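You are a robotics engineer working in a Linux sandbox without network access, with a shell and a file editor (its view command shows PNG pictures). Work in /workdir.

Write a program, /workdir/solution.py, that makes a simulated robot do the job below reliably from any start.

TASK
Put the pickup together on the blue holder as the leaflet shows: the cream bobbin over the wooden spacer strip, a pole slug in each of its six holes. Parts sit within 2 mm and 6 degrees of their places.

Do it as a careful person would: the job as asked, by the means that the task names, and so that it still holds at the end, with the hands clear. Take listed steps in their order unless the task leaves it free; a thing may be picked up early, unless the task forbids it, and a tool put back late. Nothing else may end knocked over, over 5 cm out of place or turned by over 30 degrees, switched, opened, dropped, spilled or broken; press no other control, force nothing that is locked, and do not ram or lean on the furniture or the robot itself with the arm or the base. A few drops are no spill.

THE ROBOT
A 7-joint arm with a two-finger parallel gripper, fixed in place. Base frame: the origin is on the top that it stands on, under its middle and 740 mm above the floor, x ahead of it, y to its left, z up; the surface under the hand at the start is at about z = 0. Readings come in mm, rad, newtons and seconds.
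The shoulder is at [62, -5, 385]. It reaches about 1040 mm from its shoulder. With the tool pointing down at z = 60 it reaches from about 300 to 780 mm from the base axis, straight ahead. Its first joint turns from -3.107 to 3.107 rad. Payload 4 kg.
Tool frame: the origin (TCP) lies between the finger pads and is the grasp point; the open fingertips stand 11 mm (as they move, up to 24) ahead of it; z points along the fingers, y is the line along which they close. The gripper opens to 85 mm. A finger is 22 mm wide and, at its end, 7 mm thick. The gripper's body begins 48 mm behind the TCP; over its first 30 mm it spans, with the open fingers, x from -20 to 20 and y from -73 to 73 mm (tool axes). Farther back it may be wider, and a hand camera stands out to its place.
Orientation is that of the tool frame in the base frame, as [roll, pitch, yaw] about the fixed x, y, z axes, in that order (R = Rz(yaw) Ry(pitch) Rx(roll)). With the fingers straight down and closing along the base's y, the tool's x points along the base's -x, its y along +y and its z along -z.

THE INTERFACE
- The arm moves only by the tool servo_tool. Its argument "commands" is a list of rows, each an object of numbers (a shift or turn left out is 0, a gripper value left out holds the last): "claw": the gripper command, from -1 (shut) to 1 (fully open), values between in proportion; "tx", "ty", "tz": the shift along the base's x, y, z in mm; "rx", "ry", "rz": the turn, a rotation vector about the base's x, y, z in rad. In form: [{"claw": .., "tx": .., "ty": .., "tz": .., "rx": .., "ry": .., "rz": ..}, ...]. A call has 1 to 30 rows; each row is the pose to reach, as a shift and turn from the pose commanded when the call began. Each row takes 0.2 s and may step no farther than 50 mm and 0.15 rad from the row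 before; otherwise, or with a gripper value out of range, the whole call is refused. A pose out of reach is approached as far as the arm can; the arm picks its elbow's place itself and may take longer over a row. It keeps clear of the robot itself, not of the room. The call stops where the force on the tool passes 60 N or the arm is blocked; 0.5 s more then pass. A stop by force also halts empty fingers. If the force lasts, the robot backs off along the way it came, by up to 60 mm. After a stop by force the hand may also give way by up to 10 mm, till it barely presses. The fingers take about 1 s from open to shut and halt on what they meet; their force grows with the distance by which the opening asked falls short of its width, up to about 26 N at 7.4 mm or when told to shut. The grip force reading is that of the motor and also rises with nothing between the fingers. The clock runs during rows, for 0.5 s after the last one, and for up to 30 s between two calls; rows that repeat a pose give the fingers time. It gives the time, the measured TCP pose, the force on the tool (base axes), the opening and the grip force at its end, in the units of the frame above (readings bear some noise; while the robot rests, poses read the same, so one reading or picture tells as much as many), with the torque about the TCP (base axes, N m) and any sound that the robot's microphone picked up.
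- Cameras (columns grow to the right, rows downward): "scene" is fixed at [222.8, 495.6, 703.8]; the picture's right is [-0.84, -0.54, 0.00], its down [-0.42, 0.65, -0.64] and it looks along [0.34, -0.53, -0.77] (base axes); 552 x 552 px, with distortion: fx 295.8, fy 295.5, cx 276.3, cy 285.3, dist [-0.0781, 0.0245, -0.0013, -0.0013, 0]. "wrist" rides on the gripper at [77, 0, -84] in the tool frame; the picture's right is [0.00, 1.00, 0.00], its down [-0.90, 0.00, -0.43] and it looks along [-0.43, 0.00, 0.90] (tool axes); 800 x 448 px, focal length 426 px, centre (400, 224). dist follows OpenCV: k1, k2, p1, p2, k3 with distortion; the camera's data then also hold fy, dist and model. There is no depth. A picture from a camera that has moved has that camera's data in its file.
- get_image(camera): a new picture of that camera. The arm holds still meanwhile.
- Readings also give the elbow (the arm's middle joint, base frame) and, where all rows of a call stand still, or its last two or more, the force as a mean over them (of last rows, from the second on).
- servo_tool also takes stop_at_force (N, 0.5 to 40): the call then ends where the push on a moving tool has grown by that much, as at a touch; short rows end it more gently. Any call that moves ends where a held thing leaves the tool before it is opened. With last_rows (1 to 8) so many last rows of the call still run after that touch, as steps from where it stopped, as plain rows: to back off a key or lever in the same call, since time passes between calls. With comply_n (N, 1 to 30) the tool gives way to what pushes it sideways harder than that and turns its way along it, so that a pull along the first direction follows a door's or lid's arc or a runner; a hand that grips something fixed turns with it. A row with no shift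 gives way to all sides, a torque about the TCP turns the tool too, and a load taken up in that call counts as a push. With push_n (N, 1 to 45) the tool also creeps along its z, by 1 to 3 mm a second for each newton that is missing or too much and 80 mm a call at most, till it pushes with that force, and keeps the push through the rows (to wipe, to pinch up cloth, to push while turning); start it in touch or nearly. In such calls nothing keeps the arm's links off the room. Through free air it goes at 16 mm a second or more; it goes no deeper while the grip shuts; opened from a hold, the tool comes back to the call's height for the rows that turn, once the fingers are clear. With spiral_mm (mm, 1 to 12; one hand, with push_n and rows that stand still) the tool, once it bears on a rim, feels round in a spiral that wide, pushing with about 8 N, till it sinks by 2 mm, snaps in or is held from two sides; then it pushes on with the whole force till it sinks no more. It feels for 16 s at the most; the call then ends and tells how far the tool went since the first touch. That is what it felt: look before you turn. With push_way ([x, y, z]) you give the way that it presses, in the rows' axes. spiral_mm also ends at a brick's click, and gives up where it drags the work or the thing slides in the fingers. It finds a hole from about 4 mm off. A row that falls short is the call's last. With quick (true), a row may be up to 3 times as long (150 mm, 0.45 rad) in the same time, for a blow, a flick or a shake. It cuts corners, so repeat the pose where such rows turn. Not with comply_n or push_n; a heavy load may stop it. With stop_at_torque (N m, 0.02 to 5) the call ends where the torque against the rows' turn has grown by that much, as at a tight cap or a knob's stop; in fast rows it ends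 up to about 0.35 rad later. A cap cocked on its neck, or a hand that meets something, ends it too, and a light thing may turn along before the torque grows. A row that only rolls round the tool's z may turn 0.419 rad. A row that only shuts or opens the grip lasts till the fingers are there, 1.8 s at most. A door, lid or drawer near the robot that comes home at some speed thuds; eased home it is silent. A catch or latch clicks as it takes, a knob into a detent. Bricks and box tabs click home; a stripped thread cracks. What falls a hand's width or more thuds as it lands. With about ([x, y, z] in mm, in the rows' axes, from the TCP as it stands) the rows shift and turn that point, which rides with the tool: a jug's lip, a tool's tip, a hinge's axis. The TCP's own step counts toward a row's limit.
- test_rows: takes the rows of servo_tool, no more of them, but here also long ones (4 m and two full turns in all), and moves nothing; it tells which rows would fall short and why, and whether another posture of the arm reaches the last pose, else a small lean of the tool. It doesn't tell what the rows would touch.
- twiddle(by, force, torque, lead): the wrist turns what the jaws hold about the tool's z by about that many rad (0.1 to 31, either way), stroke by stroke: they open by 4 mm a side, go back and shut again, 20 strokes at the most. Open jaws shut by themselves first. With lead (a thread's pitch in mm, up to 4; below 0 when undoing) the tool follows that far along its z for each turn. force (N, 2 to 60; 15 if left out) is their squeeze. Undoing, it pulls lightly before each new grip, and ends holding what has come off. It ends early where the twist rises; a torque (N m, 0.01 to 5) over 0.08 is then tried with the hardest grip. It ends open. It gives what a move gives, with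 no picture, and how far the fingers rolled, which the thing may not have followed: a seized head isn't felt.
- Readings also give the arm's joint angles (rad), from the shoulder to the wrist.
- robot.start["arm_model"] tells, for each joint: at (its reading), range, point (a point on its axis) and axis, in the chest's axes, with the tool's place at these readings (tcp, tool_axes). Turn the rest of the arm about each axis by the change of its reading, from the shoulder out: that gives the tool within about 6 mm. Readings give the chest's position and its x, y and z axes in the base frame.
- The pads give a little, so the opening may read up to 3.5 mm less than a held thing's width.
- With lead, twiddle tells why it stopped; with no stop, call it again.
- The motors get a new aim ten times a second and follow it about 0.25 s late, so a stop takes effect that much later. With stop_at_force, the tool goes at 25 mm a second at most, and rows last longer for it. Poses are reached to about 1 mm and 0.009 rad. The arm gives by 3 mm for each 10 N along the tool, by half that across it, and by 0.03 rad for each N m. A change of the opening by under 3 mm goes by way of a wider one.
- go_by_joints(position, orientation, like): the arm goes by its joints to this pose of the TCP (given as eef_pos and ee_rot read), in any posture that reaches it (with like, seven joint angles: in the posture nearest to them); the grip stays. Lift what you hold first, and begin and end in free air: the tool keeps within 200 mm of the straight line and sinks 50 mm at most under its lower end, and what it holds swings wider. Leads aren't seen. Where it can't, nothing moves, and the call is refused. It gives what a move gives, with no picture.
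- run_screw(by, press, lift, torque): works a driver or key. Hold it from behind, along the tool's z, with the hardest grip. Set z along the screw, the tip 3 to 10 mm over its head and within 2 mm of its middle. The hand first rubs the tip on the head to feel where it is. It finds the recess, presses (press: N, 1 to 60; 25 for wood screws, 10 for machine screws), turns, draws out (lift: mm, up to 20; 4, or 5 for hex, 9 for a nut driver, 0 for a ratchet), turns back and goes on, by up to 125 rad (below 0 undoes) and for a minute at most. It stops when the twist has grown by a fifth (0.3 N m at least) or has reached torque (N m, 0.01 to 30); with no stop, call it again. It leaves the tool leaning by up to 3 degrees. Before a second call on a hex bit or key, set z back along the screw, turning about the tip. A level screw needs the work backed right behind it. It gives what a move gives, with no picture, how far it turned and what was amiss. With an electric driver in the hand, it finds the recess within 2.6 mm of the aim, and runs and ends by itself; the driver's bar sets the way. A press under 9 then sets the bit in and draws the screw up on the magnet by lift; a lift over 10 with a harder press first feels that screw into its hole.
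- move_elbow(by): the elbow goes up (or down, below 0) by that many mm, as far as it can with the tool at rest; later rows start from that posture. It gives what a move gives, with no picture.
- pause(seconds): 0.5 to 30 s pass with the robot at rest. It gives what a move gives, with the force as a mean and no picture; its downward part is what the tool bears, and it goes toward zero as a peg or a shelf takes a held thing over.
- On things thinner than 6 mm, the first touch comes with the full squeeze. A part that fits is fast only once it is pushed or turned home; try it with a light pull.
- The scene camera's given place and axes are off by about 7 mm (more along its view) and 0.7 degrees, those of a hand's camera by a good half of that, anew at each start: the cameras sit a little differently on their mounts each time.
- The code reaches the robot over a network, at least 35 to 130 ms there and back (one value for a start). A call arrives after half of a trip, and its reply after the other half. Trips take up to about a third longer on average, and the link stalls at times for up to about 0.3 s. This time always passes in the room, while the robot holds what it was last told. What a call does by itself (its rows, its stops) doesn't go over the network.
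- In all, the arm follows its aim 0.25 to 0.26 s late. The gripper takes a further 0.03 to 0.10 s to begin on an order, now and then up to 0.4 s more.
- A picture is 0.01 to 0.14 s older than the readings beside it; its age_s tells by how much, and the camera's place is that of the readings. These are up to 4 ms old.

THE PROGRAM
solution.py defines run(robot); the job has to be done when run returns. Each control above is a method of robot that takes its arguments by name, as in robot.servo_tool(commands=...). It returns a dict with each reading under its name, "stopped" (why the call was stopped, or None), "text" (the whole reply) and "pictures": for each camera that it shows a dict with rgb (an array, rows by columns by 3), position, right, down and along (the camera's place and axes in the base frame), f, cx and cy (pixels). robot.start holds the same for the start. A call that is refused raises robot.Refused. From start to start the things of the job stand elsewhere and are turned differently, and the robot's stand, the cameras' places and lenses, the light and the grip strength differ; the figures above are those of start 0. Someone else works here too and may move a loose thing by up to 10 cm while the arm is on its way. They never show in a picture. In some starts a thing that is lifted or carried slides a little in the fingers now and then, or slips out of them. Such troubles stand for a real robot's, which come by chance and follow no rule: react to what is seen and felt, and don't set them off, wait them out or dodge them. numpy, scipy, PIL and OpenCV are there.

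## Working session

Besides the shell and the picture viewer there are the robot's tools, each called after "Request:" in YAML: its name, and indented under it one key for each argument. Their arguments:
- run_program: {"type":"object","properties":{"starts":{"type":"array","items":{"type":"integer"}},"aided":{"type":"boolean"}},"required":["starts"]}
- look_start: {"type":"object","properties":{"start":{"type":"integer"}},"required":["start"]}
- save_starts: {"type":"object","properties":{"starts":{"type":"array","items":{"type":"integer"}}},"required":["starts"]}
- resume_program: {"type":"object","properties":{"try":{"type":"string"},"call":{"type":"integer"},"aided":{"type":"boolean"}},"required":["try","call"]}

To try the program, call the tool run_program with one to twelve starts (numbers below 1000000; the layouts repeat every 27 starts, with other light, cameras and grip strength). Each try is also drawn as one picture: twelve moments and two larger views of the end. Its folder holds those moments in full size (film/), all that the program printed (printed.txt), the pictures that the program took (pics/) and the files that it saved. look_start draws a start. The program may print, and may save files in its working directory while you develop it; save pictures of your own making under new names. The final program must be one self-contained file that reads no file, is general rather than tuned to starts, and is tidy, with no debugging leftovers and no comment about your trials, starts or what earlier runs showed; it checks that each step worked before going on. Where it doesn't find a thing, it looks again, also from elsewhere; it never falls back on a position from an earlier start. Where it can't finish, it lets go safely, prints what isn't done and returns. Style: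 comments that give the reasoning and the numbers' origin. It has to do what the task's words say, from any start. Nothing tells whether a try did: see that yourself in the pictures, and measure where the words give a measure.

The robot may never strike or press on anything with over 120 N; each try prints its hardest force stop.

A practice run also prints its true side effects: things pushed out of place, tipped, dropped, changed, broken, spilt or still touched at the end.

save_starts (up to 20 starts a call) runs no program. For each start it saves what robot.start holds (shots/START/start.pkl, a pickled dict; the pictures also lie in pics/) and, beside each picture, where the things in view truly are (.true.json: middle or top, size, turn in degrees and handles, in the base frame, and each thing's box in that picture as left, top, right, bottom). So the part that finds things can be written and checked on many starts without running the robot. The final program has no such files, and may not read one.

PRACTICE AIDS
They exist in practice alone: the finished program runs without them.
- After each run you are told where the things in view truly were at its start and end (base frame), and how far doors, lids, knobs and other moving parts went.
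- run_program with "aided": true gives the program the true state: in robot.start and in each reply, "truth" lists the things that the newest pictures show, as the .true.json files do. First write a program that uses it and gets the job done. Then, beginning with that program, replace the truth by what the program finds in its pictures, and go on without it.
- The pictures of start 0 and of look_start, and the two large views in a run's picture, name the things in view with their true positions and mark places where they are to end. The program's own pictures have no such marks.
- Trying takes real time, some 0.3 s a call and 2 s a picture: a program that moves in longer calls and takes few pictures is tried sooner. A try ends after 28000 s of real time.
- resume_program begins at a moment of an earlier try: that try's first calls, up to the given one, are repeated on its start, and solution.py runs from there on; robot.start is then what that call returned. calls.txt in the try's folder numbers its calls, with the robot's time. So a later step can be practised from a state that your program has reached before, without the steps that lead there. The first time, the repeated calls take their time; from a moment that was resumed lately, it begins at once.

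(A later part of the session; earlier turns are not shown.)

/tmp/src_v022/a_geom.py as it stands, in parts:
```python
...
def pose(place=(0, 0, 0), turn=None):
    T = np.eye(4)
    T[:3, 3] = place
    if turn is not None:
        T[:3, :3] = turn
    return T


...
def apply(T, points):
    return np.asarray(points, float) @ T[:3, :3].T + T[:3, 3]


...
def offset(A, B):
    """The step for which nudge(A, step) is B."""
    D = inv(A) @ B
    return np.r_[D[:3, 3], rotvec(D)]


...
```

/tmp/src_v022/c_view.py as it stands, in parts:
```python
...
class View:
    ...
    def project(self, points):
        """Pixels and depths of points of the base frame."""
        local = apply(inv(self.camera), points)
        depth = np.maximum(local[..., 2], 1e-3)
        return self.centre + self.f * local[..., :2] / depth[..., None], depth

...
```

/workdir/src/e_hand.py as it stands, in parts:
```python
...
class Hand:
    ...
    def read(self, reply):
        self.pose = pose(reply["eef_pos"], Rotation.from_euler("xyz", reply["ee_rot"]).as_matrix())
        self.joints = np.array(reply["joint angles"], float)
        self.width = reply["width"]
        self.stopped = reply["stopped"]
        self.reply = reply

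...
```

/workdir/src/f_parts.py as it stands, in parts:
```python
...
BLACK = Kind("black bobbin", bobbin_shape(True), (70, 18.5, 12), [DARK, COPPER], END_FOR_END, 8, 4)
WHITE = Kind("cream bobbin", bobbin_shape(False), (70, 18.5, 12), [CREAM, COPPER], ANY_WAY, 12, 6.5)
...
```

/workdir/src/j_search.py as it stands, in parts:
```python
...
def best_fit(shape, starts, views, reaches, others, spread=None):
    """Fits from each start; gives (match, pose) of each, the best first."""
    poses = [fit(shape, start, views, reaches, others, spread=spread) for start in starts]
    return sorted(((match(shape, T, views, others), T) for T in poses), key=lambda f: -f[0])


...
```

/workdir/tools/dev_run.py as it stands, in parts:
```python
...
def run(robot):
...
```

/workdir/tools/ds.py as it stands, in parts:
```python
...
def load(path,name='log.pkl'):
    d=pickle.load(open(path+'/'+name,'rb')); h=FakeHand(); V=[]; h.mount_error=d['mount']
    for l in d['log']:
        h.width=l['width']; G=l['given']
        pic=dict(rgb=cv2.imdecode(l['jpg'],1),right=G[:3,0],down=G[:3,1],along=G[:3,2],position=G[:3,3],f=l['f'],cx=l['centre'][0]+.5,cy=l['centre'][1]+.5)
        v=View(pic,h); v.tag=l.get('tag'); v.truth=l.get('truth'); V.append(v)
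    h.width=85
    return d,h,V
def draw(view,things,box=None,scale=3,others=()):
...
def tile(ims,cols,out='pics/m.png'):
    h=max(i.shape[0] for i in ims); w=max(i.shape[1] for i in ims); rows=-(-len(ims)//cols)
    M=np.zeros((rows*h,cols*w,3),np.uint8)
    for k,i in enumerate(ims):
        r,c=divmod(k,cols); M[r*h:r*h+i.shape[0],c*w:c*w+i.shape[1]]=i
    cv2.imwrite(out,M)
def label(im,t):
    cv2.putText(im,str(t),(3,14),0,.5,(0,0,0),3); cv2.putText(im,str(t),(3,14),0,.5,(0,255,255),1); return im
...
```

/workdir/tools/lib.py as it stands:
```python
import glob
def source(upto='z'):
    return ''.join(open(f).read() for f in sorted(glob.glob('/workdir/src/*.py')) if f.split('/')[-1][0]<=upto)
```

Request:
run_program:
  starts: [0,30,12,21,1,2]
  aided: true

```text
start 0: the program ran to its end; ended at 544 s after 583 calls; force stops 0; side effects: none; picture: runs/024_start0/film.png
truly, at the start (base frame, mm): pickup baseplate middle [710.0, -7.0, 16.0], turned 159.0 degrees; bar magnet middle [580.0, 135.0, 2.0], turned 120.0 degrees; spacer strip middle [665.0, -197.0, 19.0], turned 135.0 degrees; black bobbin middle [480.0, -43.0, 15.0], turned -39.0 degrees; cream bobbin middle [449.0, 193.0, 6.0], turned -160.0 degrees; pole slug middle [513.0, -144.0, 7.0], turned 8.0 degrees; pole slug middle [557.0, -227.0, 7.0], turned -1.0 degrees; pole slug middle [483.0, 106.0, 16.0], turned 43.0 degrees; pole slug middle [560.0, 106.0, 16.0], turned 96.0 degrees; pole slug middle [626.0, 25.0, 16.0], turned 41.0 degrees; pole slug middle [710.0, -85.0, 16.0], turned -55.0 degrees; pickup holder middle [612.0, -53.0, 20.0], turned 135.0 degrees; knob box middle [463.0, -109.0, 11.0], turned 131.0 degrees; pickup parts board middle [612.0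, -53.0, 9.0], turned 135.0 degrees; tailpiece middle [502.0, -233.0, 7.0], turned 132.0 degrees; string box middle [408.0, -165.0, 9.0], turned 138.0 degrees
truly, at the end (base frame, mm): pickup baseplate middle [612.0, -53.0, 36.0], turned 135.0 degrees; bar magnet middle [576.0, 134.0, 2.0], turned 119.0 degrees; spacer strip middle [606.0, -60.0, 37.0], turned -45.0 degrees; black bobbin middle [480.0, -43.0, 15.0], turned -39.0 degrees; cream bobbin middle [449.0, 193.0, 6.0], turned -160.0 degrees; pole slug middle [483.0, 106.0, 16.0], turned 43.0 degrees; pole slug middle [560.0, 106.0, 16.0], turned 96.0 degrees; pickup parts board middle [612.0, -53.0, 9.0], turned 135.0 degrees; pickup holder middle [612.0, -53.0, 20.0], turned 135.0 degrees; green mailer left front ear middle [334.0, 27.0, 2.0], turned to -0.0 degrees (shut 90.0, open 0.0); knob box middle [463.0, -109.0, 11.0], turned 131.0 degrees; green mailer front wall middle [252.0, 111.0, 2.0], turned to 0.0 degrees (shut 90.0, open 0.0); green mailer left inner wall middle [333.0, -85.0, 2.0], turned to -0.0 degrees (shut 90.0, open 0.0); green mailer left wall top middle [310.0, -62.0, 2.0], turned to -0.0 degrees (shut 90.0, open 0.0); green mailer left outer wall middle [286.0, -38.0, 2.0], turned to -0.0 degrees (shut 90.0, open 0.0); string box middle [408.0, -165.0, 9.0], turned 138.0 degrees
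truly, parts that move: green mailer left front ear turns from 90 (shut) to 0 (open) degrees: -0 at the start, -0 to -0 on the way, -0 at the end; green mailer left inner wall turns from 90 (shut) to 0 (open) degrees: -0 at the start, -0 to -0 on the way, -0 at the end; green mailer left wall top turns from 90 (shut) to 0 (open) degrees: -0 at the start, -0 to -0 on the way, -0 at the end; green mailer left outer wall turns from 90 (shut) to 0 (open) degrees: -0 at the start, -0 to -0 on the way, -0 at the end; green mailer left back ear turns from 90 (shut) to 0 (open) degrees: 0 at the start, 0 to 0 on the way, 0 at the end; green mailer front wall turns from 90 (shut) to 0 (open) degrees: 0 at the start, 0 to 0 on the way, 0 at the end; green mailer back wall turns from 90 (shut) to 0 (open) degrees: -0 at the start, -0 to -0 on the way, -0 at the end; green mailer right front ear turns from 90 (shut) to 0 (open) degrees: -0 at the start, -0 to -0 on the way, -0 at the end
magnet: the fingers didn't get it
magnet: the fingers didn't get it
magnet: the fingers didn't get it
magnet: the fingers didn't get it
magnet: the fingers didn't get it
magnet: the fingers didn't get it
magnet: the fingers didn't get it
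magnet: the fingers didn't get it
magnet: the fingers didn't get it
magnet: the fingers didn't get it
magnet: the fingers didn't get it
magnet: the fingers didn't get it
magnet: the fingers didn't get it
magnet: the fingers didn't get it
Traceback (most recent call last):
  File "solution.py", line 2066, in run
    job.build(); print('DONE',round(time.time()-t),'cpu',round(time.process_time()))
    ~~~~~~~~~^^
  File "solution.py", line 2020, in build
    self.fit_in(MAGNET, plate, pose([0, slot, PLATE_TOP]))
    ~~~~~~~~~~~^^^^^^^^^^^^^^^^^^^^^^^^^^^^^^^^^^^^^^^^^^^
  File "solution.py", line 1983, in fit_in
    raise Setback(f"the {kind.name} couldn't be put in")
<run_path>.Setback: the magnet couldn't be put in

start 30: the program ran to its end; ended at 878 s after 781 calls; force stops 0; side effects: none; picture: runs/024_start30/film.png
truly, at the start (base frame, mm): pickup baseplate middle [636.0, 444.0, 20.0], turned -76.0 degrees; bar magnet middle [618.0, 240.0, 2.0], turned 9.0 degrees; spacer strip middle [660.0, 331.0, 19.0], turned -180.0 degrees; black bobbin middle [342.0, 318.0, 15.0], turned 35.0 degrees; cream bobbin middle [601.0, 283.0, 6.0], turned -175.0 degrees; pole slug middle [523.0, 521.0, 7.0], turned 180.0 degrees; pole slug middle [455.0, 508.0, 7.0], turned 6.0 degrees; pole slug middle [500.0, 300.0, 7.0], turned 141.0 degrees; pole slug middle [378.0, 387.0, 16.0], turned 140.0 degrees; pole slug middle [281.0, 434.0, 7.0], turned -78.0 degrees; green mailer front wall middle [150.0, 257.0, 2.0], turned to 0.0 degrees (shut 90.0, open 0.0); green mailer right front ear middle [33.0, 256.0, 2.0], turned to -0.0 degrees (shut 90.0, open 0.0); green mailer left front ear middle [267.0, 256.0, 2.0], turned to -0.0 degrees (shut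 90.0, open 0.0); green mailer middle [150.0, 175.0, 2.0], turned 180.0 degrees; green mailer right outer wall middle [21.0, 175.0, 2.0], turned to -0.0 degrees (shut 90.0, open 0.0); green mailer right wall top middle [-13.0, 175.0, 2.0], turned to -0.0 degrees (shut 90.0, open 0.0)
truly, at the end (base frame, mm): pickup baseplate middle [520.0, 395.0, 36.0], turned 179.0 degrees; black bobbin middle [520.0, 405.0, 45.0], turned 0.0 degrees; cream bobbin middle [519.0, 385.0, 44.0], turned 179.0 degrees; pole slug middle [525.0, 385.0, 45.0], turned 134.0 degrees; pole slug middle [534.0, 385.0, 45.0], turned -16.0 degrees; pole slug middle [505.0, 292.0, 7.0], turned 140.0 degrees; pole slug middle [545.0, 385.0, 45.0], turned 106.0 degrees; pole slug middle [504.0, 385.0, 45.0], turned -129.0 degrees; pole slug middle [515.0, 385.0, 45.0], turned 4.0 degrees; knob box middle [455.0, 250.0, 11.0], turned 176.0 degrees; pickup holder middle [520.0, 395.0, 20.0], turned 180.0 degrees; pickup parts board middle [520.0, 395.0, 9.0], turned -180.0 degrees; tailpiece middle [570.0, 190.0, 7.0], turned 177.0 degrees; string box middle [455.0, 172.0, 9.0], turned -177.0 degrees; saddle bridge middle [633.0, 190.0, 7.0], turned -177.0 degrees; pick tin middle [455.0, 96.0, 9.0], turned 178.0 degrees
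truly, parts that move: green mailer front wall turns from 90 (shut) to 0 (open) degrees: 0 at the start, 0 to 0 on the way, 0 at the end; green mailer right front ear turns from 90 (shut) to 0 (open) degrees: -0 at the start, -0 to -0 on the way, -0 at the end; green mailer left front ear turns from 90 (shut) to 0 (open) degrees: -0 at the start, -0 to -0 on the way, -0 at the end; green mailer right outer wall turns from 90 (shut) to 0 (open) degrees: -0 at the start, -0 to -0 on the way, -0 at the end; green mailer right wall top turns from 90 (shut) to 0 (open) degrees: -0 at the start, -0 to -0 on the way, -0 at the end; green mailer left inner wall turns from 90 (shut) to 0 (open) degrees: -0 at the start, -0 to -0 on the way, -0 at the end; green mailer left wall top turns from 90 (shut) to 0 (open) degrees: -0 at the start, -0 to -0 on the way, -0 at the end; green mailer left outer wall turns from 90 (shut) to 0 (open) degrees: -0 at the start, -0 to -0 on the way, -0 at the end
pole slug: the cream bobbin isn't seen where it was
pole slug: it isn't under the fingers
pole slug: the cream bobbin isn't seen where it was
pole slug: the cream bobbin isn't seen where it was
pole slug: the cream bobbin isn't seen where it was
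pole slug: the cream bobbin isn't seen where it was
pole slug: the cream bobbin isn't seen where it was
pole slug: the cream bobbin isn't seen where it was
pole slug: the cream bobbin isn't seen where it was
pole slug: the cream bobbin isn't seen where it was
pole slug: the cream bobbin isn't seen where it was
pole slug: the cream bobbin isn't seen where it was
pole slug: the cream bobbin isn't seen where it was
pole slug: the cream bobbin isn't seen where it was
Traceback (most recent call last):
  File "solution.py", line 2066, in run
    job.build(); print('DONE',round(time.time()-t),'cpu',round(time.process_time()))
    ~~~~~~~~~^^
  File "solution.py", line 2024, in build
    self.fit_in(SLUG, cream, pose([x, 0, 0]))
    ~~~~~~~~~~~^^^^^^^^^^^^^^^^^^^^^^^^^^^^^^
  File "solution.py", line 1983, in fit_in
    raise Setback(f"the {kind.name} couldn't be put in")
<run_path>.Setback: the pole slug couldn't be put in

start 12: the program ran to its end; ended at 617 s after 640 calls; force stops 1, the hardest at 60 N; side effects: none; picture: runs/024_start12/film.png
truly, at the start (base frame, mm): pickup baseplate middle [583.0, 477.0, 16.0], turned -69.0 degrees; bar magnet middle [311.0, 262.0, 2.0], turned 55.0 degrees; spacer strip middle [610.0, 331.0, 19.0], turned 180.0 degrees; black bobbin middle [180.0, 350.0, 6.0], turned 180.0 degrees; cream bobbin middle [470.0, 331.0, 15.0], turned 180.0 degrees; pole slug middle [352.0, 479.0, 16.0], turned 91.0 degrees; pole slug middle [452.0, 500.0, 2.0], turned 12.0 degrees; pole slug middle [314.0, 345.0, 16.0], turned 82.0 degrees; pole slug middle [460.0, 295.0, 7.0], turned -11.0 degrees; pole slug middle [420.0, 509.0, 7.0], turned 162.0 degrees; green mailer left front ear middle [217.0, 256.0, 2.0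], turned to -0.0 degrees (shut 90.0, open 0.0); green mailer front wall middle [100.0, 257.0, 2.0], turned to 0.0 degrees (shut 90.0, open 0.0); green mailer middle [100.0, 175.0, 2.0], turned 180.0 degrees; green mailer left outer wall middle [229.0, 175.0, 2.0], turned to -0.0 degrees (shut 90.0, open 0.0); green mailer left wall top middle [263.0, 175.0, 2.0], turned to -0.0 degrees (shut 90.0, open 0.0); green mailer left inner wall middle [296.0, 175.0, 2.0], turned to -0.0 degrees (shut 90.0, open 0.0)
truly, at the end (base frame, mm): pickup baseplate middle [471.0, 395.0, 36.0], turned -180.0 degrees; bar magnet middle [340.0, 267.0, 2.0], turned 56.0 degrees; spacer strip middle [471.0, 385.0, 37.0], turned 180.0 degrees; black bobbin middle [180.0, 350.0, 6.0], turned 180.0 degrees; cream bobbin middle [470.0, 331.0, 15.0], turned 180.0 degrees; pole slug middle [314.0, 345.0, 16.0], turned 82.0 degrees; knob box middle [405.0, 250.0, 11.0], turned 176.0 degrees; green mailer left inner wall middle [296.0, 175.0, 2.0], turned to -0.0 degrees (shut 90.0, open 0.0); green mailer left wall top middle [263.0, 175.0, 2.0], turned to -0.0 degrees (shut 90.0, open 0.0); string box middle [405.0, 172.0, 9.0], turned -177.0 degrees; green mailer left front ear middle [217.0, 256.0, 2.0], turned to -0.0 degrees (shut 90.0, open 0.0); green mailer left outer wall middle [229.0, 175.0, 2.0], turned to -0.0 degrees (shut 90.0, open 0.0); pick tin middle [405.0, 96.0, 9.0], turned 178.0 degrees; pickup holder middle [470.0, 395.0, 20.0], turned -180.0 degrees; pickup parts board middle [470.0, 395.0, 9.0], turned 180.0 degrees; green mailer left back ear middle [217.0, 94.0, 2.0], turned to 0.0 degrees (shut 90.0, open 0.0)
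truly, parts that move: green mailer left front ear turns from 90 (shut) to 0 (open) degrees: -0 at the start, -0 to -0 on the way, -0 at the end; green mailer front wall turns from 90 (shut) to 0 (open) degrees: 0 at the start, 0 to 0 on the way, 0 at the end; green mailer left outer wall turns from 90 (shut) to 0 (open) degrees: -0 at the start, -0 to -0 on the way, -0 at the end; green mailer left wall top turns from 90 (shut) to 0 (open) degrees: -0 at the start, -0 to -0 on the way, -0 at the end; green mailer left inner wall turns from 90 (shut) to 0 (open) degrees: -0 at the start, -0 to -0 on the way, -0 at the end; green mailer left back ear turns from 90 (shut) to 0 (open) degrees: 0 at the start, 0 to 0 on the way, 0 at the end; green mailer back wall turns from 90 (shut) to 0 (open) degrees: -0 at the start, -0 to -0 on the way, -0 at the end; green mailer right front ear turns from 90 (shut) to 0 (open) degrees: -0 at the start, -0 to -0 on the way, -0 at the end
baseplate: stopped in row 7: the held thing left the tool; the commanded pose is now the measured one
magnet: the fingers didn't get it
magnet: it isn't under the fingers
magnet: the fingers didn't get it
magnet: the fingers didn't get it
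magnet: the fingers didn't get it
magnet: the fingers didn't get it
magnet: the fingers didn't get it
magnet: the fingers didn't get it
magnet: the fingers didn't get it
magnet: the fingers didn't get it
magnet: the fingers didn't get it
magnet: the fingers didn't get it
magnet: the fingers didn't get it
magnet: the fingers didn't get it
Traceback (most recent call last):
  File "solution.py", line 2066, in run
    job.build(); print('DONE',round(time.time()-t),'cpu',round(time.process_time()))
    ~~~~~~~~~^^
  File "solution.py", line 2020, in build
    self.fit_in(MAGNET, plate, pose([0, slot, PLATE_TOP]))
    ~~~~~~~~~~~^^^^^^^^^^^^^^^^^^^^^^^^^^^^^^^^^^^^^^^^^^^
  File "solution.py", line 1983, in fit_in
    raise Setback(f"the {kind.name} couldn't be put in")
<run_path>.Setback: the magnet couldn't be put in

start 21: the program ran to its end; ended at 1078 s after 998 calls; force stops 0; side effects: none; picture: runs/024_start21/film.png
truly, at the start (base frame, mm): pickup baseplate middle [748.0, -137.0, 20.0], turned 50.0 degrees; bar magnet middle [535.0, -153.0, 2.0], turned -104.0 degrees; spacer strip middle [665.0, -197.0, 19.0], turned 135.0 degrees; black bobbin middle [495.0, -32.0, 15.0], turned -66.0 degrees; cream bobbin middle [646.0, 8.0, 15.0], turned -37.0 degrees; pole slug middle [684.0, -29.0, 16.0], turned -81.0 degrees; pole slug middle [483.0, 125.0, 2.0], turned -144.0 degrees; pole slug middle [497.0, 196.0, 7.0], turned -144.0 degrees; pole slug middle [536.0, -79.0, 16.0], turned -61.0 degrees; pickup holder middle [612.0, -53.0, 20.0], turned 135.0 degrees; pickup parts board middle [612.0, -53.0, 9.0], turned 135.0 degrees; knob box middle [463.0, -109.0, 11.0], turned 131.0 degrees; green mailer left front ear middle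 [334.0, 27.0, 2.0], turned to -0.0 degrees (shut 90.0, open 0.0); string box middle [408.0, -165.0, 9.0], turned 138.0 degrees; green mailer left inner wall middle [333.0, -85.0, 2.0], turned to -0.0 degrees (shut 90.0, open 0.0); green mailer left wall top middle [310.0, -62.0, 2.0], turned to -0.0 degrees (shut 90.0, open 0.0)
truly, at the end (base frame, mm): pickup baseplate middle [613.0, -53.0, 36.0], turned 135.0 degrees; spacer strip middle [606.0, -60.0, 37.0], turned 135.0 degrees; black bobbin middle [620.0, -46.0, 45.0], turned -45.0 degrees; cream bobbin middle [606.0, -59.0, 45.0], turned -45.0 degrees; pole slug middle [528.0, -60.0, 16.0], turned -71.0 degrees; knob box middle [463.0, -109.0, 11.0], turned 131.0 degrees; pickup holder middle [612.0, -53.0, 20.0], turned 135.0 degrees; pickup parts board middle [612.0, -53.0, 9.0], turned 135.0 degrees; string box middle [408.0, -165.0, 9.0], turned 138.0 degrees; tailpiece middle [502.0, -233.0, 7.0], turned 132.0 degrees; green mailer left inner wall middle [333.0, -85.0, 2.0], turned to -0.0 degrees (shut 90.0, open 0.0); green mailer left front ear middle [334.0, 27.0, 2.0], turned to -0.0 degrees (shut 90.0, open 0.0); green mailer left wall top middle [310.0, -62.0, 2.0], turned to -0.0 degrees (shut 90.0, open 0.0); saddle bridge middle [547.0, -278.0, 7.0], turned 138.0 degrees; pick tin middle [354.0, -218.0, 9.0], turned 133.0 degrees; green mailer left outer wall middle [286.0, -38.0, 2.0], turned to -0.0 degrees (shut 90.0, open 0.0)
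truly, parts that move: green mailer left front ear turns from 90 (shut) to 0 (open) degrees: -0 at the start, -0 to -0 on the way, -0 at the end; green mailer left inner wall turns from 90 (shut) to 0 (open) degrees: -0 at the start, -0 to -0 on the way, -0 at the end; green mailer left wall top turns from 90 (shut) to 0 (open) degrees: -0 at the start, -0 to -0 on the way, -0 at the end; green mailer left outer wall turns from 90 (shut) to 0 (open) degrees: -0 at the start, -0 to -0 on the way, -0 at the end; green mailer left back ear turns from 90 (shut) to 0 (open) degrees: 0 at the start, 0 to 0 on the way, 0 at the end; green mailer front wall turns from 90 (shut) to 0 (open) degrees: 0 at the start, 0 to 0 on the way, 0 at the end; green mailer back wall turns from 90 (shut) to 0 (open) degrees: -0 at the start, -0 to -0 on the way, -0 at the end; green mailer right front ear turns from 90 (shut) to 0 (open) degrees: -0 at the start, -0 to -0 on the way, -0 at the end
magnet: the fingers didn't get it
magnet: the fingers didn't get it
magnet: the fingers didn't get it
magnet: the fingers didn't get it
magnet: the fingers didn't get it
magnet: the fingers didn't get it
pole slug: the fingers didn't get it
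pole slug: the cream bobbin isn't seen where it was
pole slug: the cream bobbin isn't seen where it was
pole slug: it isn't under the fingers
Traceback (most recent call last):
  File "solution.py", line 2066, in run
    job.build(); print('DONE',round(time.time()-t),'cpu',round(time.process_time()))
    ~~~~~~~~~^^
  File "solution.py", line 2024, in build
    self.fit_in(SLUG, cream, pose([x, 0, 0]))
    ~~~~~~~~~~~^^^^^^^^^^^^^^^^^^^^^^^^^^^^^^
  File "solution.py", line 1983, in fit_in
    raise Setback(f"the {kind.name} couldn't be put in")
<run_path>.Setback: the pole slug couldn't be put in

start 1: the program ran to its end; ended at 1466 s after 1088 calls; force stops 0; side effects: none; picture: runs/024_start1/film.png
truly, at the start (base frame, mm): pickup baseplate middle [636.0, 495.0, 11.0], turned -3.0 degrees; bar magnet middle [484.0, 480.0, 11.0], turned -60.0 degrees; spacer strip middle [610.0, 331.0, 19.0], turned 180.0 degrees; black bobbin middle [513.0, 327.0, 15.0], turned -160.0 degrees; cream bobbin middle [492.0, 248.0, 13.0], turned 172.0 degrees; pole slug middle [668.0, 322.0, 16.0], turned -110.0 degrees; pole slug middle [497.0, 288.0, 7.0], turned 68.0 degrees; pole slug middle [590.0, 299.0, 7.0], turned -129.0 degrees; switch tip middle [510.0, -20.0, 23.0], turned -180.0 degrees; thumbwheel middle [510.0, 20.0, 25.0], turned 180.0 degrees; thumbwheel middle [510.0, 60.0, 25.0], turned 180.0 degrees; thumbwheel block middle [510.0, 20.0, 15.0], turned -180.0 degrees; dome knob middle [583.0, -26.0, 9.0], turned -180.0 degrees; dome knob middle [583.0, 32.0, 9.0], turned -180.0 degrees; pick tin middle [405.0, 96.0, 9.0], turned 178.0 degrees; dome knob middle [583.0, 90.0, 9.0], turned -180.0 degrees
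truly, at the end (base frame, mm): black bobbin middle [470.0, 406.0, 45.0], turned -180.0 degrees; cream bobbin middle [469.0, 386.0, 45.0], turned 180.0 degrees; pole slug middle [360.0, 492.0, 2.0], turned -1.0 degrees; pickup holder middle [470.0, 395.0, 20.0], turned 180.0 degrees; pickup parts board middle [470.0, 395.0, 9.0], turned 180.0 degrees; knob box middle [405.0, 250.0, 11.0], turned 176.0 degrees; green mailer left front ear middle [217.0, 256.0, 2.0], turned to -0.0 degrees (shut 90.0, open 0.0); string box middle [405.0, 172.0, 9.0], turned -177.0 degrees; green mailer left inner wall middle [296.0, 175.0, 2.0], turned to -0.0 degrees (shut 90.0, open 0.0); green mailer left wall top middle [263.0, 175.0, 2.0], turned to -0.0 degrees (shut 90.0, open 0.0); green mailer left outer wall middle [229.0, 175.0, 2.0], turned to -0.0 degrees (shut 90.0, open 0.0); tailpiece middle [524.0, 188.0, 7.0], turned 173.0 degrees; green mailer front wall middle [100.0, 257.0, 2.0], turned to 0.0 degrees (shut 90.0, open 0.0); saddle bridge middle [583.0, 190.0, 7.0], turned -177.0 degrees; pick tin middle [405.0, 96.0, 9.0], turned 178.0 degrees; green mailer middle [100.0, 175.0, 2.0], turned 180.0 degrees
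truly, parts that move: green mailer left inner wall turns from 90 (shut) to 0 (open) degrees: -0 at the start, -0 to -0 on the way, -0 at the end; green mailer left front ear turns from 90 (shut) to 0 (open) degrees: -0 at the start, -0 to -0 on the way, -0 at the end; green mailer left wall top turns from 90 (shut) to 0 (open) degrees: -0 at the start, -0 to -0 on the way, -0 at the end; green mailer left outer wall turns from 90 (shut) to 0 (open) degrees: -0 at the start, -0 to -0 on the way, -0 at the end; green mailer left back ear turns from 90 (shut) to 0 (open) degrees: 0 at the start, 0 to 0 on the way, 0 at the end; green mailer front wall turns from 90 (shut) to 0 (open) degrees: 0 at the start, 0 to 0 on the way, 0 at the end; green mailer back wall turns from 90 (shut) to 0 (open) degrees: -0 at the start, -0 to -0 on the way, -0 at the end; green mailer right front ear turns from 90 (shut) to 0 (open) degrees: -0 at the start, -0 to -0 on the way, -0 at the end
baseplate: the fingers have no room at it
baseplate: the fingers have no room at it
baseplate: the fingers didn't get it
baseplate: the fingers didn't get it
baseplate: the fingers have no room at it
baseplate: the fingers didn't get it
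baseplate: the fingers have no room at it
baseplate: it isn't under the fingers
magnet: the fingers didn't get it
magnet: the fingers didn't get it
magnet: it slipped out of the fingers
pole slug: the cream bobbin isn't seen where it was
pole slug: the cream bobbin isn't seen where it was
pole slug: the cream bobbin isn't seen where it was
pole slug: the cream bobbin isn't seen where it was
pole slug: the cream bobbin isn't seen where it was
pole slug: the cream bobbin isn't seen where it was
pole slug: the cream bobbin isn't seen where it was
pole slug: the cream bobbin isn't seen where it was
pole slug: the cream bobbin isn't seen where it was
pole slug: the cream bobbin isn't seen where it was
pole slug: the cream bobbin isn't seen where it was
pole slug: the fingers met something beside it
pole slug: the fingers didn't get it
Traceback (most recent call last):
  File "solution.py", line 2066, in run
    job.build(); print('DONE',round(time.time()-t),'cpu',round(time.process_time()))
    ~~~~~~~~~^^
  File "solution.py", line 2024, in build
    self.fit_in(SLUG, cream, pose([x, 0, 0]))
    ~~~~~~~~~~~^^^^^^^^^^^^^^^^^^^^^^^^^^^^^^
  File "solution.py", line 1983, in fit_in
    raise Setback(f"the {kind.name} couldn't be put in")
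<run_path>.Setback: the pole slug couldn't be put in

start 2: the program ran to its end; ended at 1344 s after 1092 calls; force stops 0; side effects: parts box leaflet was pushed out of place; picture: runs/024_start2/film.png
truly, at the start (base frame, mm): pickup baseplate middle [610.0, 440.0, 20.0], turned -180.0 degrees; bar magnet middle [491.0, 480.0, 11.0], turned -35.0 degrees; spacer strip middle [610.0, 331.0, 19.0], turned -180.0 degrees; black bobbin middle [186.0, 389.0, 6.0], turned 147.0 degrees; cream bobbin middle [412.0, 478.0, 15.0], turned -28.0 degrees; pole slug middle [549.0, 483.0, 16.0], turned 15.0 degrees; tailpiece middle [520.0, 190.0, 7.0], turned 177.0 degrees; thumbwheel middle [510.0, 60.0, 25.0], turned 180.0 degrees; saddle bridge middle [583.0, 190.0, 7.0], turned -177.0 degrees; string box middle [405.0, 172.0, 9.0], turned -177.0 degrees; dome knob middle [583.0, 90.0, 9.0], turned -180.0 degrees; thumbwheel middle [510.0, 20.0, 25.0], turned 180.0 degrees; knob box middle [405.0, 250.0, 11.0], turned 176.0 degrees; pick tin middle [405.0, 96.0, 9.0], turned 178.0 degrees; thumbwheel block middle [510.0, 20.0, 15.0], turned 180.0 degrees; dome knob middle [583.0, 32.0, 9.0], turned -180.0 degrees
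truly, at the end (base frame, mm): pickup baseplate middle [470.0, 394.0, 36.0], turned 180.0 degrees; black bobbin middle [470.0, 404.0, 45.0], turned 180.0 degrees; cream bobbin middle [470.0, 385.0, 44.0], turned 0.0 degrees; pole slug middle [203.0, 316.0, 7.0], turned -89.0 degrees; green mailer left front ear middle [217.0, 256.0, 2.0], turned to -0.0 degrees (shut 90.0, open 0.0); green mailer front wall middle [100.0, 257.0, 2.0], turned to 0.0 degrees (shut 90.0, open 0.0); green mailer left outer wall middle [229.0, 175.0, 2.0], turned to -0.0 degrees (shut 90.0, open 0.0); green mailer left wall top middle [263.0, 175.0, 2.0], turned to -0.0 degrees (shut 90.0, open 0.0); green mailer middle [100.0, 175.0, 2.0], turned 180.0 degrees; green mailer left inner wall middle [296.0, 175.0, 2.0], turned to -0.0 degrees (shut 90.0, open 0.0); knob box middle [405.0, 250.0, 11.0], turned 176.0 degrees; green mailer left back ear middle [217.0, 94.0, 2.0], turned to 0.0 degrees (shut 90.0, open 0.0); green mailer right front ear middle [-17.0, 256.0, 2.0], turned to -0.0 degrees (shut 90.0, open 0.0); green mailer back wall middle [100.0, 93.0, 2.0], turned to -0.0 degrees (shut 90.0, open 0.0); string box middle [405.0, 172.0, 9.0], turned -177.0 degrees; green mailer right outer wall middle [-29.0, 175.0, 2.0], turned to -0.0 degrees (shut 90.0, open 0.0)
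truly, parts that move: green mailer left front ear turns from 90 (shut) to 0 (open) degrees: -0 at the start, -0 to -0 on the way, -0 at the end; green mailer left inner wall turns from 90 (shut) to 0 (open) degrees: -0 at the start, -0 to -0 on the way, -0 at the end; green mailer left wall top turns from 90 (shut) to 0 (open) degrees: -0 at the start, -0 to -0 on the way, -0 at the end; green mailer left outer wall turns from 90 (shut) to 0 (open) degrees: -0 at the start, -0 to -0 on the way, -0 at the end; green mailer left back ear turns from 90 (shut) to 0 (open) degrees: 0 at the start, 0 to 0 on the way, 0 at the end; green mailer front wall turns from 90 (shut) to 0 (open) degrees: 0 at the start, 0 to 0 on the way, 0 at the end; green mailer back wall turns from 90 (shut) to 0 (open) degrees: -0 at the start, -0 to -0 on the way, -0 at the end; green mailer right front ear turns from 90 (shut) to 0 (open) degrees: -0 at the start, -0 to -0 on the way, -0 at the end
magnet: the fingers didn't get it
black bobbin: it slipped out of the fingers
black bobbin: stopped in row 3: the held thing left the tool; the commanded pose is now the measured one
black bobbin: it isn't under the fingers
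pole slug: it slipped out of the fingers
pole slug: the fingers didn't get it
pole slug: the cream bobbin isn't seen where it was
pole slug: the cream bobbin isn't seen where it was
pole slug: the fingers didn't get it
pole slug: the fingers met something beside it
pole slug: the cream bobbin isn't seen where it was
pole slug: the fingers didn't get it
pole slug: the cream bobbin isn't seen where it was
pole slug: the cream bobbin isn't seen where it was
pole slug: the fingers didn't get it
pole slug: the cream bobbin isn't seen where it was
pole slug: the cream bobbin isn't seen where it was
pole slug: the cream bobbin isn't seen where it was
Traceback (most recent call last):
  File "solution.py", line 2066, in run
    job.build(); print('DONE',round(time.time()-t),'cpu',round(time.process_time()))
    ~~~~~~~~~^^
  File "solution.py", line 2024, in build
    self.fit_in(SLUG, cream, pose([x, 0, 0]))
    ~~~~~~~~~~~^^^^^^^^^^^^^^^^^^^^^^^^^^^^^^
  File "solution.py", line 1983, in fit_in
    raise Setback(f"the {kind.name} couldn't be put in")
<run_path>.Setback: the pole slug couldn't be put in
```

```bash
cd /workdir; awk 'NR%6==1' /tmp/mon.txt | cut -d' ' -f1,2,5,9,10; grep -A22 -m1 "== magnet" runs/024_start0/out.txt | cut -c1-170; for s in 30 12 21 1 2; do echo $s; grep -A4 "refit magnet" runs/024_start$s/out.txt | grep -E "plan|grip" | cut -c1-100 | head -4; done
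```

```text
05:15:47 0 360 3624 0.16
05:18:48 18 1965 2018 2.91
05:21:48 18 2009 1974 0.49
05:24:48 18 2057 1927 0.65
05:27:48 18 2058 1926 0.67
05:30:48 12 1610 2374 0.27
05:33:48 12 1579 2405 0.33
05:36:48 9 1273 2710 0.57
05:39:49 6 978 3005 0.32
05:42:49 6 1011 2973 0.31
05:45:49 0 324 3660 0.11
== magnet call 134 t 170
  refit magnet 0.79>0.73 moved [-0.4 -0.5 -1.1] lean 0.0 T:[-0.5 -0.3 -0. ] tilt 0
  plan cost 1.80 goal 0.0 w 12.0 open 18.0 tip [-8.   0.   1.9] lift 2.7 lean 0
  sighted 0.76 [-0.34  0.45  0.  ] tool off [-0.34  0.88 -7.39]
  sighted 0.68 [-0.   -0.14  0.  ] tool off [ 0.4  -0.09 -0.09]
  grip 0.0 for 12.0
magnet: the fingers didn't get it
== magnet call 154 t 189
  search 6 [(array([581., 136.,   2.]), np.float64(0.8))]
  refit magnet 0.80>0.76 moved [-0.1  0.1 -0.2] lean 0.0 T:[ 0.2  0.4 -0. ] tilt 0
  plan cost 1.77 goal 0.0 w 12.0 open 21.0 tip [-8.   0.   1.9] lift 2.7 lean 0
  sighted 0.71 [-0.32  0.25  0.  ] tool off [-0.48 -1.06 -9.73]
  sighted 0.69 [ 0.01 -0.15  0.  ] tool off [-0.43 -0.17  0.48]
  grip 0.0 for 12.0
magnet: the fingers didn't get it
== magnet call 187 t 218
  search 6 [(array([580., 135.,   2.]), np.float64(0.78))]
  refit magnet 0.78>0.76 moved [-0.  -0.2 -0.2] lean 0.0 T:[ 0.1  0.  -0. ] tilt 0
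  plan cost 1.86 goal 0.0 w 12.0 open 21.0 tip [-8.   0.   1.9] lift 2.7 lean 0
  sighted 0.75 [-0.37  0.4   0.  ] tool off [-0.04  0.18 -8.5 ]
  sighted 0.74 [-0.13 -0.39  0.  ] tool off [-0.05  0.31 -0.82]
  grip 0.0 for 12.0
magnet: the fingers didn't get it
30
  plan cost 1.91 goal 0.0 w 12.0 open 21.0 tip [16.  -0.   1.9] lift 2.7 lean 0
  grip 11.8 for 12.0
  plan cost 0.57 goal 0.0 w 18.5 open 27.5 tip [ 0. -0.  2.] lift 0.0 lean 0
12
  plan cost 1.50 goal 0.0 w 12.0 open 21.0 tip [0.  0.  1.9] lift 2.7 lean 0
  grip 0.1 for 12.0
  plan cost 1.50 goal 0.0 w 12.0 open 21.0 tip [ 0.  -0.   1.9] lift 2.7 lean 0
  plan cost 1.93 goal 0.0 w 12.0 open 18.0 tip [12.  -0.   1.9] lift 2.7 lean 0
21
  plan cost 1.75 goal 0.0 w 12.0 open 21.0 tip [ 0. -0.  2.] lift 2.7 lean 4
  grip 0.1 for 12.0
  plan cost 1.91 goal 0.0 w 12.0 open 21.0 tip [ 0.  -0.   2.4] lift 2.2 lean 4
  grip 0.0 for 12.0
1
  plan cost 1.57 goal 0.0 w 12.0 open 21.0 tip [ 4.  -0.   1.9] lift 2.7 lean 0
  grip 0.1 for 12.0
  plan cost 1.54 goal 0.0 w 12.0 open 21.0 tip [0.  0.  1.9] lift 2.7 lean 0
  grip 0.3 for 12.0
2
  plan cost 1.66 goal 0.0 w 12.0 open 21.0 tip [-4.  0.  2.] lift 2.7 lean 3
  grip 0.1 for 12.0
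  plan cost 1.56 goal 0.0 w 12.0 open 21.0 tip [-0.  -0.   1.9] lift 2.7 lean 0
  grip 11.7 for 12.0
```

```bash
cd /workdir; grep -n "" runs/024_start30/out.txt | sed -n '/== pole slug/,$p' | cut -c1-150 | awk 'NR<=22 || (NR>=68 && NR<=112)'
```

```text
77:== pole slug call 248 t 279
78:  refit pole slug 0.68>0.58 moved [-0.1  0.1 -0.9] lean 0.0 T:[ 0.1 -0.4  0.6] tilt 0
79:  plan cost 1.30 goal 0.0 w 4.8 open 13.8 tip [-6.  -0.   6.6] lift 6.1 lean 0
80:  sighted 0.35 [-0.39  0.04  0.  ] tool off [  2.44  -0.73 -12.97]
81:  sighted 0.46 [-0.05  0.12  0.  ] tool off [ 0.46 -0.07  0.41]
82:  grip 4.9 for 4.8
83:  in hand 0.43 [ 0. -0. -0.] [-0.  0.  0.] | 0.00 [ 0. -0. -0.] [-0.  0.  0.] T:[0.2 0.8 0.4] tilt 0
84:  base 0.79 [ 0.06 -0.01  0.  ] [ 0. -0.  0.]
85:  in hand 0.42 [ 0.   -0.02 -0.  ] [ 0.  0. -0.] | 0.00 [ 0.   -0.02 -0.  ] [ 0.  0. -0.] T:[0.8 0.1 0.1] tilt 0
86:  base 0.75 [0.02 0.16 0.  ] [-0.  -0.   0.1]
87:  put (0, 0) [0.18 0.17 5.33] False lift 6.1 [-0.1, -0.2, 0.9]
88:== pole slug call 279 t 310
89:  base 0.74 [0.33 0.39 0.02] [-0.   0.  -0.1]
90:  refit pole slug 0.58>0.64 moved [-0.4 -0.2  0.2] lean 0.0 T:[-0.1 -1.1 -0.9] tilt 0
91:  miss [-0.19 -0.36  0.18] [-0.  0.  0.]
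92:== pole slug call 286 t 315
93:  refit pole slug 0.68>0.66 moved [ 0.2 -0.1 -0.4] lean 0.0 T:[ 0.5 -0.3  0.3] tilt 0
94:  plan cost 1.29 goal 0.0 w 4.8 open 13.8 tip [-6.  -0.   4.6] lift 8.1 lean 0
95:  sighted 0.51 [-0.37  0.13  0.  ] tool off [  1.06  -1.25 -16.85]
96:  sighted 0.55 [0.03 0.03 0.  ] tool off [ 0.09 -0.29  0.12]
97:  grip 4.9 for 4.8
98:  in hand 0.40 [ 0.01 -0.03 -0.  ] [-0.  0.  0.] | 0.00 [ 0.01 -0.03 -0.  ] [-0.  0.  0.] T:[ 0.7  0.3 -0.2] tilt 0
144:  base 0.84 [-0.11  0.19  0.  ] [-0.  -0.  -0.1]
145:  in hand 0.52 [-0.    0.04  0.  ] [-0. -0. -0.] | 0.00 [-0.    0.04  0.  ] [-0. -0. -0.] T:[-0.8  0.5  0.6] tilt 0
146:  base 0.75 [ 0.16  0.1  -0.  ] [0.  0.  0.1]
147:  put (0, 0) [-0.5   0.22  6.71] False lift 8.1 [0.4, 0.2, -0.3]
148:== pole slug call 427 t 440
149:  base 0.51 [ 0.58 -1.07 -0.01] [ 0.   0.  -1.3]
150:  refit pole slug 0.61>0.72 moved [-0.1  0.8 -1.5] lean 0.0 T:[-0.1 -0.4 -0.1] tilt 0
151:  miss [ 0.01  0.36 -0.73] [-0.  0.  0.]
152:== pole slug call 434 t 445
153:  refit pole slug 0.56>0.49 moved [ 0.1 -0.8  0. ] lean 0.0 T:[ 0.1 -0.3  0.3] tilt 0
154:  plan cost 1.77 goal 0.0 w 4.8 open 13.8 tip [-8.5  0.   7.6] lift 5.3 lean 0
155:  sighted 0.62 [-0.02 -0.01  0.  ] tool off [ -0.82  -1.71 -11.35]
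156:  sighted 0.74 [-0.06  0.12  0.  ] tool off [0.11 0.65 0.02]
157:  grip 4.7 for 4.8
158:  in hand 0.57 [ 0.01  0.02 -0.  ] [-0.  0.  0.] | 0.00 [ 0.01  0.02 -0.  ] [-0.  0.  0.] T:[-0.3  0.7  0.2] tilt 1
159:  base 0.31 [-0.13 -0.22 -0.  ] [-0.   0.   0.1]
160:  in hand 0.61 [-0.03  0.04  0.  ] [-0.  0.  0.] | 0.00 [-0.03  0.04  0.  ] [-0.  0.  0.] T:[ 0.1  0.9 -0.1] tilt 1
161:  base 0.12 [ 0.09  0.44 -0.  ] [-0.   0.  -0.1]
162:pole slug: the cream bobbin isn't seen where it was
163:== pole slug call 460 t 475
164:  refit pole slug 0.49>0.48 moved [1.3 0.6 3.2] lean 0.0 T:[ 0.3 -1.  -3.2] tilt 0
165:  plan cost 1.37 goal 0.0 w 4.8 open 13.8 tip [-6.  -0.   7.1] lift 6.3 lean 0
166:  sighted 0.16 [0. 0. 0.] tool off [ -1.19  -1.11 -14.88]
167:pole slug: it isn't under the fingers
168:== pole slug call 472 t 488
169:  refit pole slug 0.48>0.52 moved [ 0.6 -0.8 -3.5] lean 0.0 T:[-0.3 -0.2  0.3] tilt 0
170:  plan cost 2.50 goal 0.0 w 4.8 open 10.8 tip [-8.5  0.   7.6] lift 5.7 lean 0
171:  sighted 0.74 [-0.39 -0.06  0.  ] tool off [  0.99  -1.85 -12.18]
172:  sighted 0.81 [-0.2   0.13  0.  ] tool off [ 0.06 -0.15  0.15]
173:  grip 4.8 for 4.8
174:  in hand 0.59 [ 0.01 -0.01 -0.  ] [-0.  0.  0.] | 0.00 [ 0.01 -0.01 -0.  ] [-0.  0.  0.] T:[ 0.7  0.7 -0. ] tilt 1
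175:  base 0.12 [-0.03  0.76 -0.  ] [-0.   0.   0.1]
176:pole slug: the cream bobbin isn't seen where it was
177:== pole slug call 497 t 518
178:  refit pole slug 0.52>0.65 moved [ 0.6  0.1 -0.3] lean 0.0 T:[-0.3 -0.3  0.3] tilt 0
179:  plan cost 2.38 goal 0.0 w 4.8 open 13.8 tip [-8.5 -0.   7.6] lift 5.7 lean 0
180:  sighted 0.62 [-0.56 -0.03  0.  ] tool off [ -1.82   1.63 -13.48]
181:  sighted 0.80 [0.24 0.02 0.  ] tool off [ 0.   -0.65  0.45]
182:  grip 5.1 for 4.8
183:  in hand 0.55 [ 0.06 -0.04 -0.  ] [-0.  0. -0.] | 0.00 [ 0.06 -0.04 -0.  ] [-0.  0. -0.] T:[-0.4 -0.1 -0. ] tilt 1
184:  base 0.14 [-0.24  0.43  0.  ] [-0. -0. -0.]
185:pole slug: the cream bobbin isn't seen where it was
186:== pole slug call 522 t 548
187:  refit pole slug 0.65>0.65 moved [ 0.5 -0.1 -0.2] lean 0.0 T:[-0.3 -0.4  0.3] tilt 0
188:  plan cost 2.83 goal 0.0 w 4.8 open 13.8 tip [ 6.  -0.   9.6] lift 3.4 lean 0
```

```bash
cd /workdir; cat > tools/see.py <<'E'
# see.py run tag tag ... [w h scale]: crops round the fingertips (closed) or the holder/whole (open)
exec(open('/workdir/tools/ds.py').read())
def near(V,tag): return min(V,key=lambda v:abs(v.tag-tag))
def show(run,tags,box=(260,200),scale=1,at=None,cols=4,things=lambda v:[]):
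    d,h,V=load('runs/'+run); ims=[]
    for t in tags:
        v=near(V,t); p=apply(v.tool,[0,0,30]) if at is None else (apply(d['holder'],[0,0,35]) if isinstance(at,str) else np.array(at,float))
        ims.append(label(draw(v,things(v),(v.project(p)[0],box),scale),f'{run[-2:]} {v.tag}'))
    return ims
E
cat > /tmp/a.py <<'E'
exec(open('/workdir/tools/see.py').read())
d,h,V=load('runs/024_start30'); print([(v.tag,round(v.width)) for v in V if 395<v.tag<500])
tile(show('024_start30',[417,452,454,490],(210,230),2),4)
E
python3 /tmp/a.py
```

```text
[(397, 85), (399, 85), (401, 85), (403, 85), (407, 14), (409, 14), (412, 14), (416, 5), (418, 5), (420, 5), (422, 5), (425, 5), (430, 85), (432, 85), (434, 85), (436, 85), (438, 85), (440, 85), (444, 14), (446, 14), (449, 14), (453, 5), (455, 5), (463, 85), (465, 85), (467, 85), (471, 14), (475, 85), (477, 85), (479, 85), (483, 10), (485, 10), (488, 10), (492, 5)]
```

View /workdir/pics/m.png

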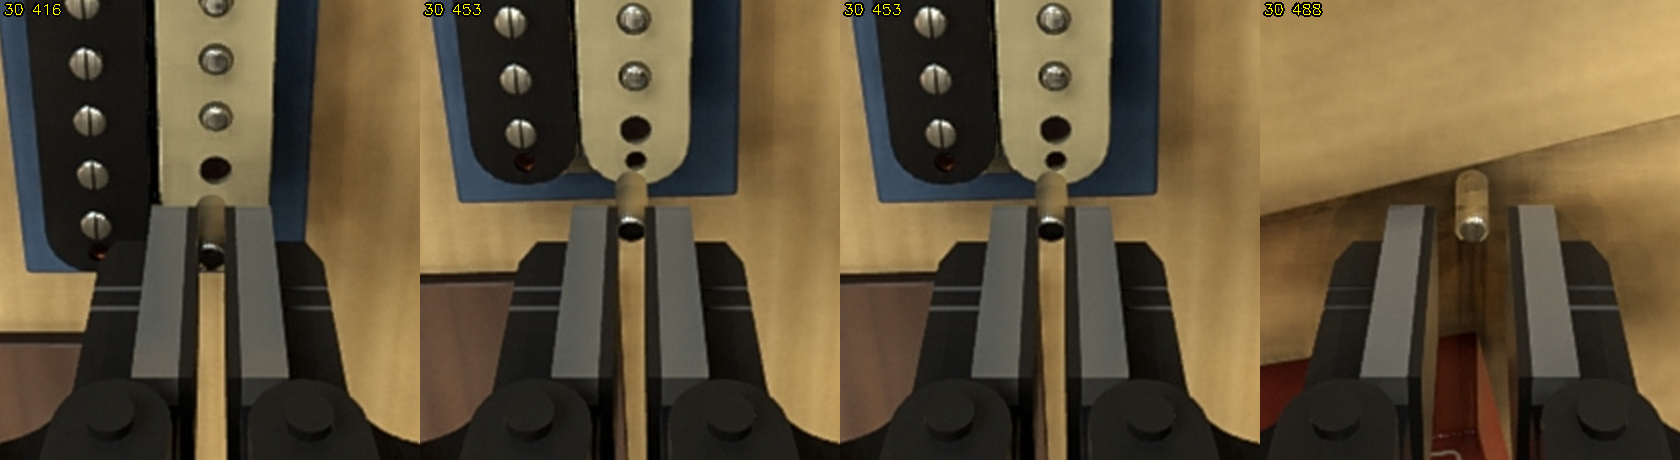

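```bash
cd /workdir; grep -n "base 0" runs/024_start30/out.txt | cut -c1-70 | sed -n '13,34p'; cat > /tmp/a.py <<'E'
exec(open('/workdir/tools/see.py').read())
d,h,V=load('runs/024_start30'); H=d['holder']
ims=[]
for tags in ([397,399,401],[416],[418],[430,432,434],[453],[455],[492]):
    vs=[near(V,t) for t in tags]
    C=H@pose([0,9.6,30]); B=H@pose([0,-9.6,30])
    R=best_fit(WHITE.shape,[C@pose([x,y,0]) for x in (-1,0,1) for y in (-1,0,1)],vs,(6,4,3,2,1.5,1.5),[(BLACK.shape,B)],[.7,.7,.02,2e-4,2e-4,.01])
    print(tags,[(round(s,2),offset(C,T)[:2],np.degrees(offset(C,T)[5]).round(1)) for s,T in R[::4]])
    if tags[0]==430: ims+=[draw(v,[(WHITE.shape,R[0][1])],(v.project(C[:3,3])[0],(220,220)),2) for v in vs]
tile(ims,3)
E
python3 /tmp/a.py | sed 's/np.float64//g; s/array//g'
```

```text
69:  base 0.53 [ 0.23  0.19 -0.  ] [-0.  -0.   0.2]
71:  base 0.67 [-0.09  0.48  0.  ] [-0.  -0.   0.1]
74:  base 0.66 [-0.17 -0.68  0.01] [-0.  -0.  -0.3]
84:  base 0.79 [ 0.06 -0.01  0.  ] [ 0. -0.  0.]
86:  base 0.75 [0.02 0.16 0.  ] [-0.  -0.   0.1]
89:  base 0.74 [0.33 0.39 0.02] [-0.   0.  -0.1]
99:  base 0.75 [ 0.06  0.05 -0.  ] [-0.  0.  0.]
101:  base 0.77 [0.05 0.11 0.  ] [-0. -0.  0.]
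104:  base 0.71 [-0.2  -0.35  0.01] [-0. -0.  0.]
114:  base 0.79 [ 0.06 -0.03  0.  ] [-0.  -0.  -0.1]
116:  base 0.76 [-0.09  0.26  0.  ] [-0.  -0.   0.1]
119:  base 0.80 [-0.06  0.41  0.  ] [-0.  -0.   0.2]
129:  base 0.79 [ 0.15 -0.19  0.  ] [ 0. -0. -0.]
131:  base 0.75 [0.05 0.18 0.  ] [-0. -0. -0.]
134:  base 0.78 [-0.38 -0.27  0.  ] [-0. -0.  0.]
144:  base 0.84 [-0.11  0.19  0.  ] [-0.  -0.  -0.1]
146:  base 0.75 [ 0.16  0.1  -0.  ] [0.  0.  0.1]
149:  base 0.51 [ 0.58 -1.07 -0.01] [ 0.   0.  -1.3]
159:  base 0.31 [-0.13 -0.22 -0.  ] [-0.   0.   0.1]
161:  base 0.12 [ 0.09  0.44 -0.  ] [-0.   0.  -0.1]
175:  base 0.12 [-0.03  0.76 -0.  ] [-0.   0.   0.1]
184:  base 0.14 [-0.24  0.43  0.  ] [-0. -0. -0.]
[397, 399, 401] [((0.79), ([-0.41,  1.04]), (-0.1)), ((0.78), ([-0.39,  1.  ]), (-0.0)), ((0.21), ([ 0.38, -0.06]), (0.2))]
[416] [((0.75), ([-0.52,  1.32]), (-0.3)), ((0.7), ([-0.3 ,  1.32]), (-0.3)), ((0.24), ([-0.65, -0.32]), (0.2))]
[418] [((0.74), ([-0.37,  1.42]), (-0.1)), ((0.71), ([-0.43,  1.36]), (0.0)), ((0.23), ([0.18, 0.82]), (0.4))]
[430, 432, 434] [((0.75), ([0.43, 0.21]), (-1.3)), ((0.75), ([0.41, 0.21]), (-1.3)), ((0.65), ([0.36, 0.01]), (-0.8))]
[453] [((0.8), ([0.49, 0.22]), (-1.1)), ((0.78), ([0.37, 0.22]), (-1.1)), ((0.39), ([ 0.03, -0.25]), (0.1))]
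[455] [((0.8), ([0.66, 0.14]), (-1.2)), ((0.78), ([0.57, 0.14]), (-1.2)), ((0.37), ([ 0.2 , -0.33]), (0.1))]
[492] [((0.82), ([ 0.49, -0.05]), (-1.1)), ((0.82), ([ 0.51, -0.06]), (-1.1)), ((0.76), ([ 0.34, -0.09]), (-0.9))]
```

```bash
cd /workdir; sed -n 2,32p runs/024_start12/out.txt | cut -c1-150; grep -n -i "stop\|force" runs/024_start12/calls.txt | head -5
```

```text
== baseplate call 87 t 109
  refit baseplate 0.75>0.61 moved [ 0.  -0.7  1.4] lean 6.4 T:[ 0.4  0.4 -0.9] tilt 6
  plan cost 1.06 goal 0.0 w 37.9 open 46.9 tip [-0.   0.1  4.6] lift 0.0 lean 0
  sighted 0.58 [ 0.02 -0.7   0.  ] tool off [  0.47   0.26 -26.54]
  sighted 0.57 [-0.04  0.35  0.  ] tool off [ 0.22 -0.64 -0.31]
  grip 38.0 for 37.9
baseplate: stopped in row 7: the held thing left the tool; the commanded pose is now the measured one
== baseplate call 107 t 156
  search 6 [(array([591., 472.,   9.]), np.float64(0.73))]
  refit baseplate 0.73>0.67 moved [-0.1 -0.9  0.2] lean 6.2 T:[0.5 0.3 0.4] tilt 6
  plan cost 1.08 goal 0.0 w 37.8 open 46.8 tip [ 4.1 -0.   5.3] lift 0.0 lean 0
  sighted 0.68 [-0.34 -0.26  0.  ] tool off [ -0.11   0.13 -22.99]
  sighted 0.65 [-0.01  0.07  0.  ] tool off [ 0.19 -1.1  -0.48]
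  grip 38.0 for 37.8
  in hand 0.63 [-0.07 -0.33 -0.05] [ 0.  -0.2 -0.7] | 0.64 [ 0.09 -0.34 -0.38] [ 0.  -0.6 -0.7] T:[ 0.3 -0.2 -0.3] tilt 0
  base 0.86 [ 0.39 -0.26  0.  ] [ 0.  0. -0.]
  in hand 0.62 [ 0.04  0.02 -0.07] [ 0.  -0.1 -0. ] | 0.63 [ 0.21 -0.02 -0.68] [-0.1 -0.8  0. ] T:[ 0.1  0.6 -0.4] tilt 0
  base 0.82 [-0.34 -0.24  0.  ] [ 0.  0. -0.]
  put (0, 0) [-0.09 -0.36 -0.29] True lift 0.0 [0.5, 0.3, 0.2]
== baseplate call 150 t 202
  base 0.73 [ 0.2   0.19 -0.01] [0.  0.  0.1]
  refit baseplate 0.67>0.67 moved [-0.3  0.3  0. ] lean 0.0 T:[0.6 0.6 0.3] tilt 0
  miss [-0.37  0.45  0.  ] [-0.   0.  -0.2]
== spacer strip call 158 t 207
  refit spacer strip 0.72>0.64 moved [ 1.2 -0.3 -0.8] lean 0.0 T:[ 0.5 -0.   0.3] tilt 0
  plan cost 0.91 goal 0.0 w 6.2 open 15.2 tip [ 0. -0. -2.] lift 2.6 lean 0
  sighted 0.70 [-0.31  0.08  0.  ] tool off [ -1.83  -0.36 -11.08]
  sighted 0.65 [-0.1  -0.36  0.  ] tool off [-0.28 -0.25  0.16]
  grip 6.0 for 6.2
  in hand 0.65 [-0.02 -0.24 -0.06] [-0.   0.2  0.3] | 0.67 [-0.09 -0.23  0.01] [0.1 0.4 0.3] T:[ 0.4 -0.3  0.7] tilt 0
  base 0.70 [ 0.24 -0.12  0.  ] [-0.   0.   0.1]
```

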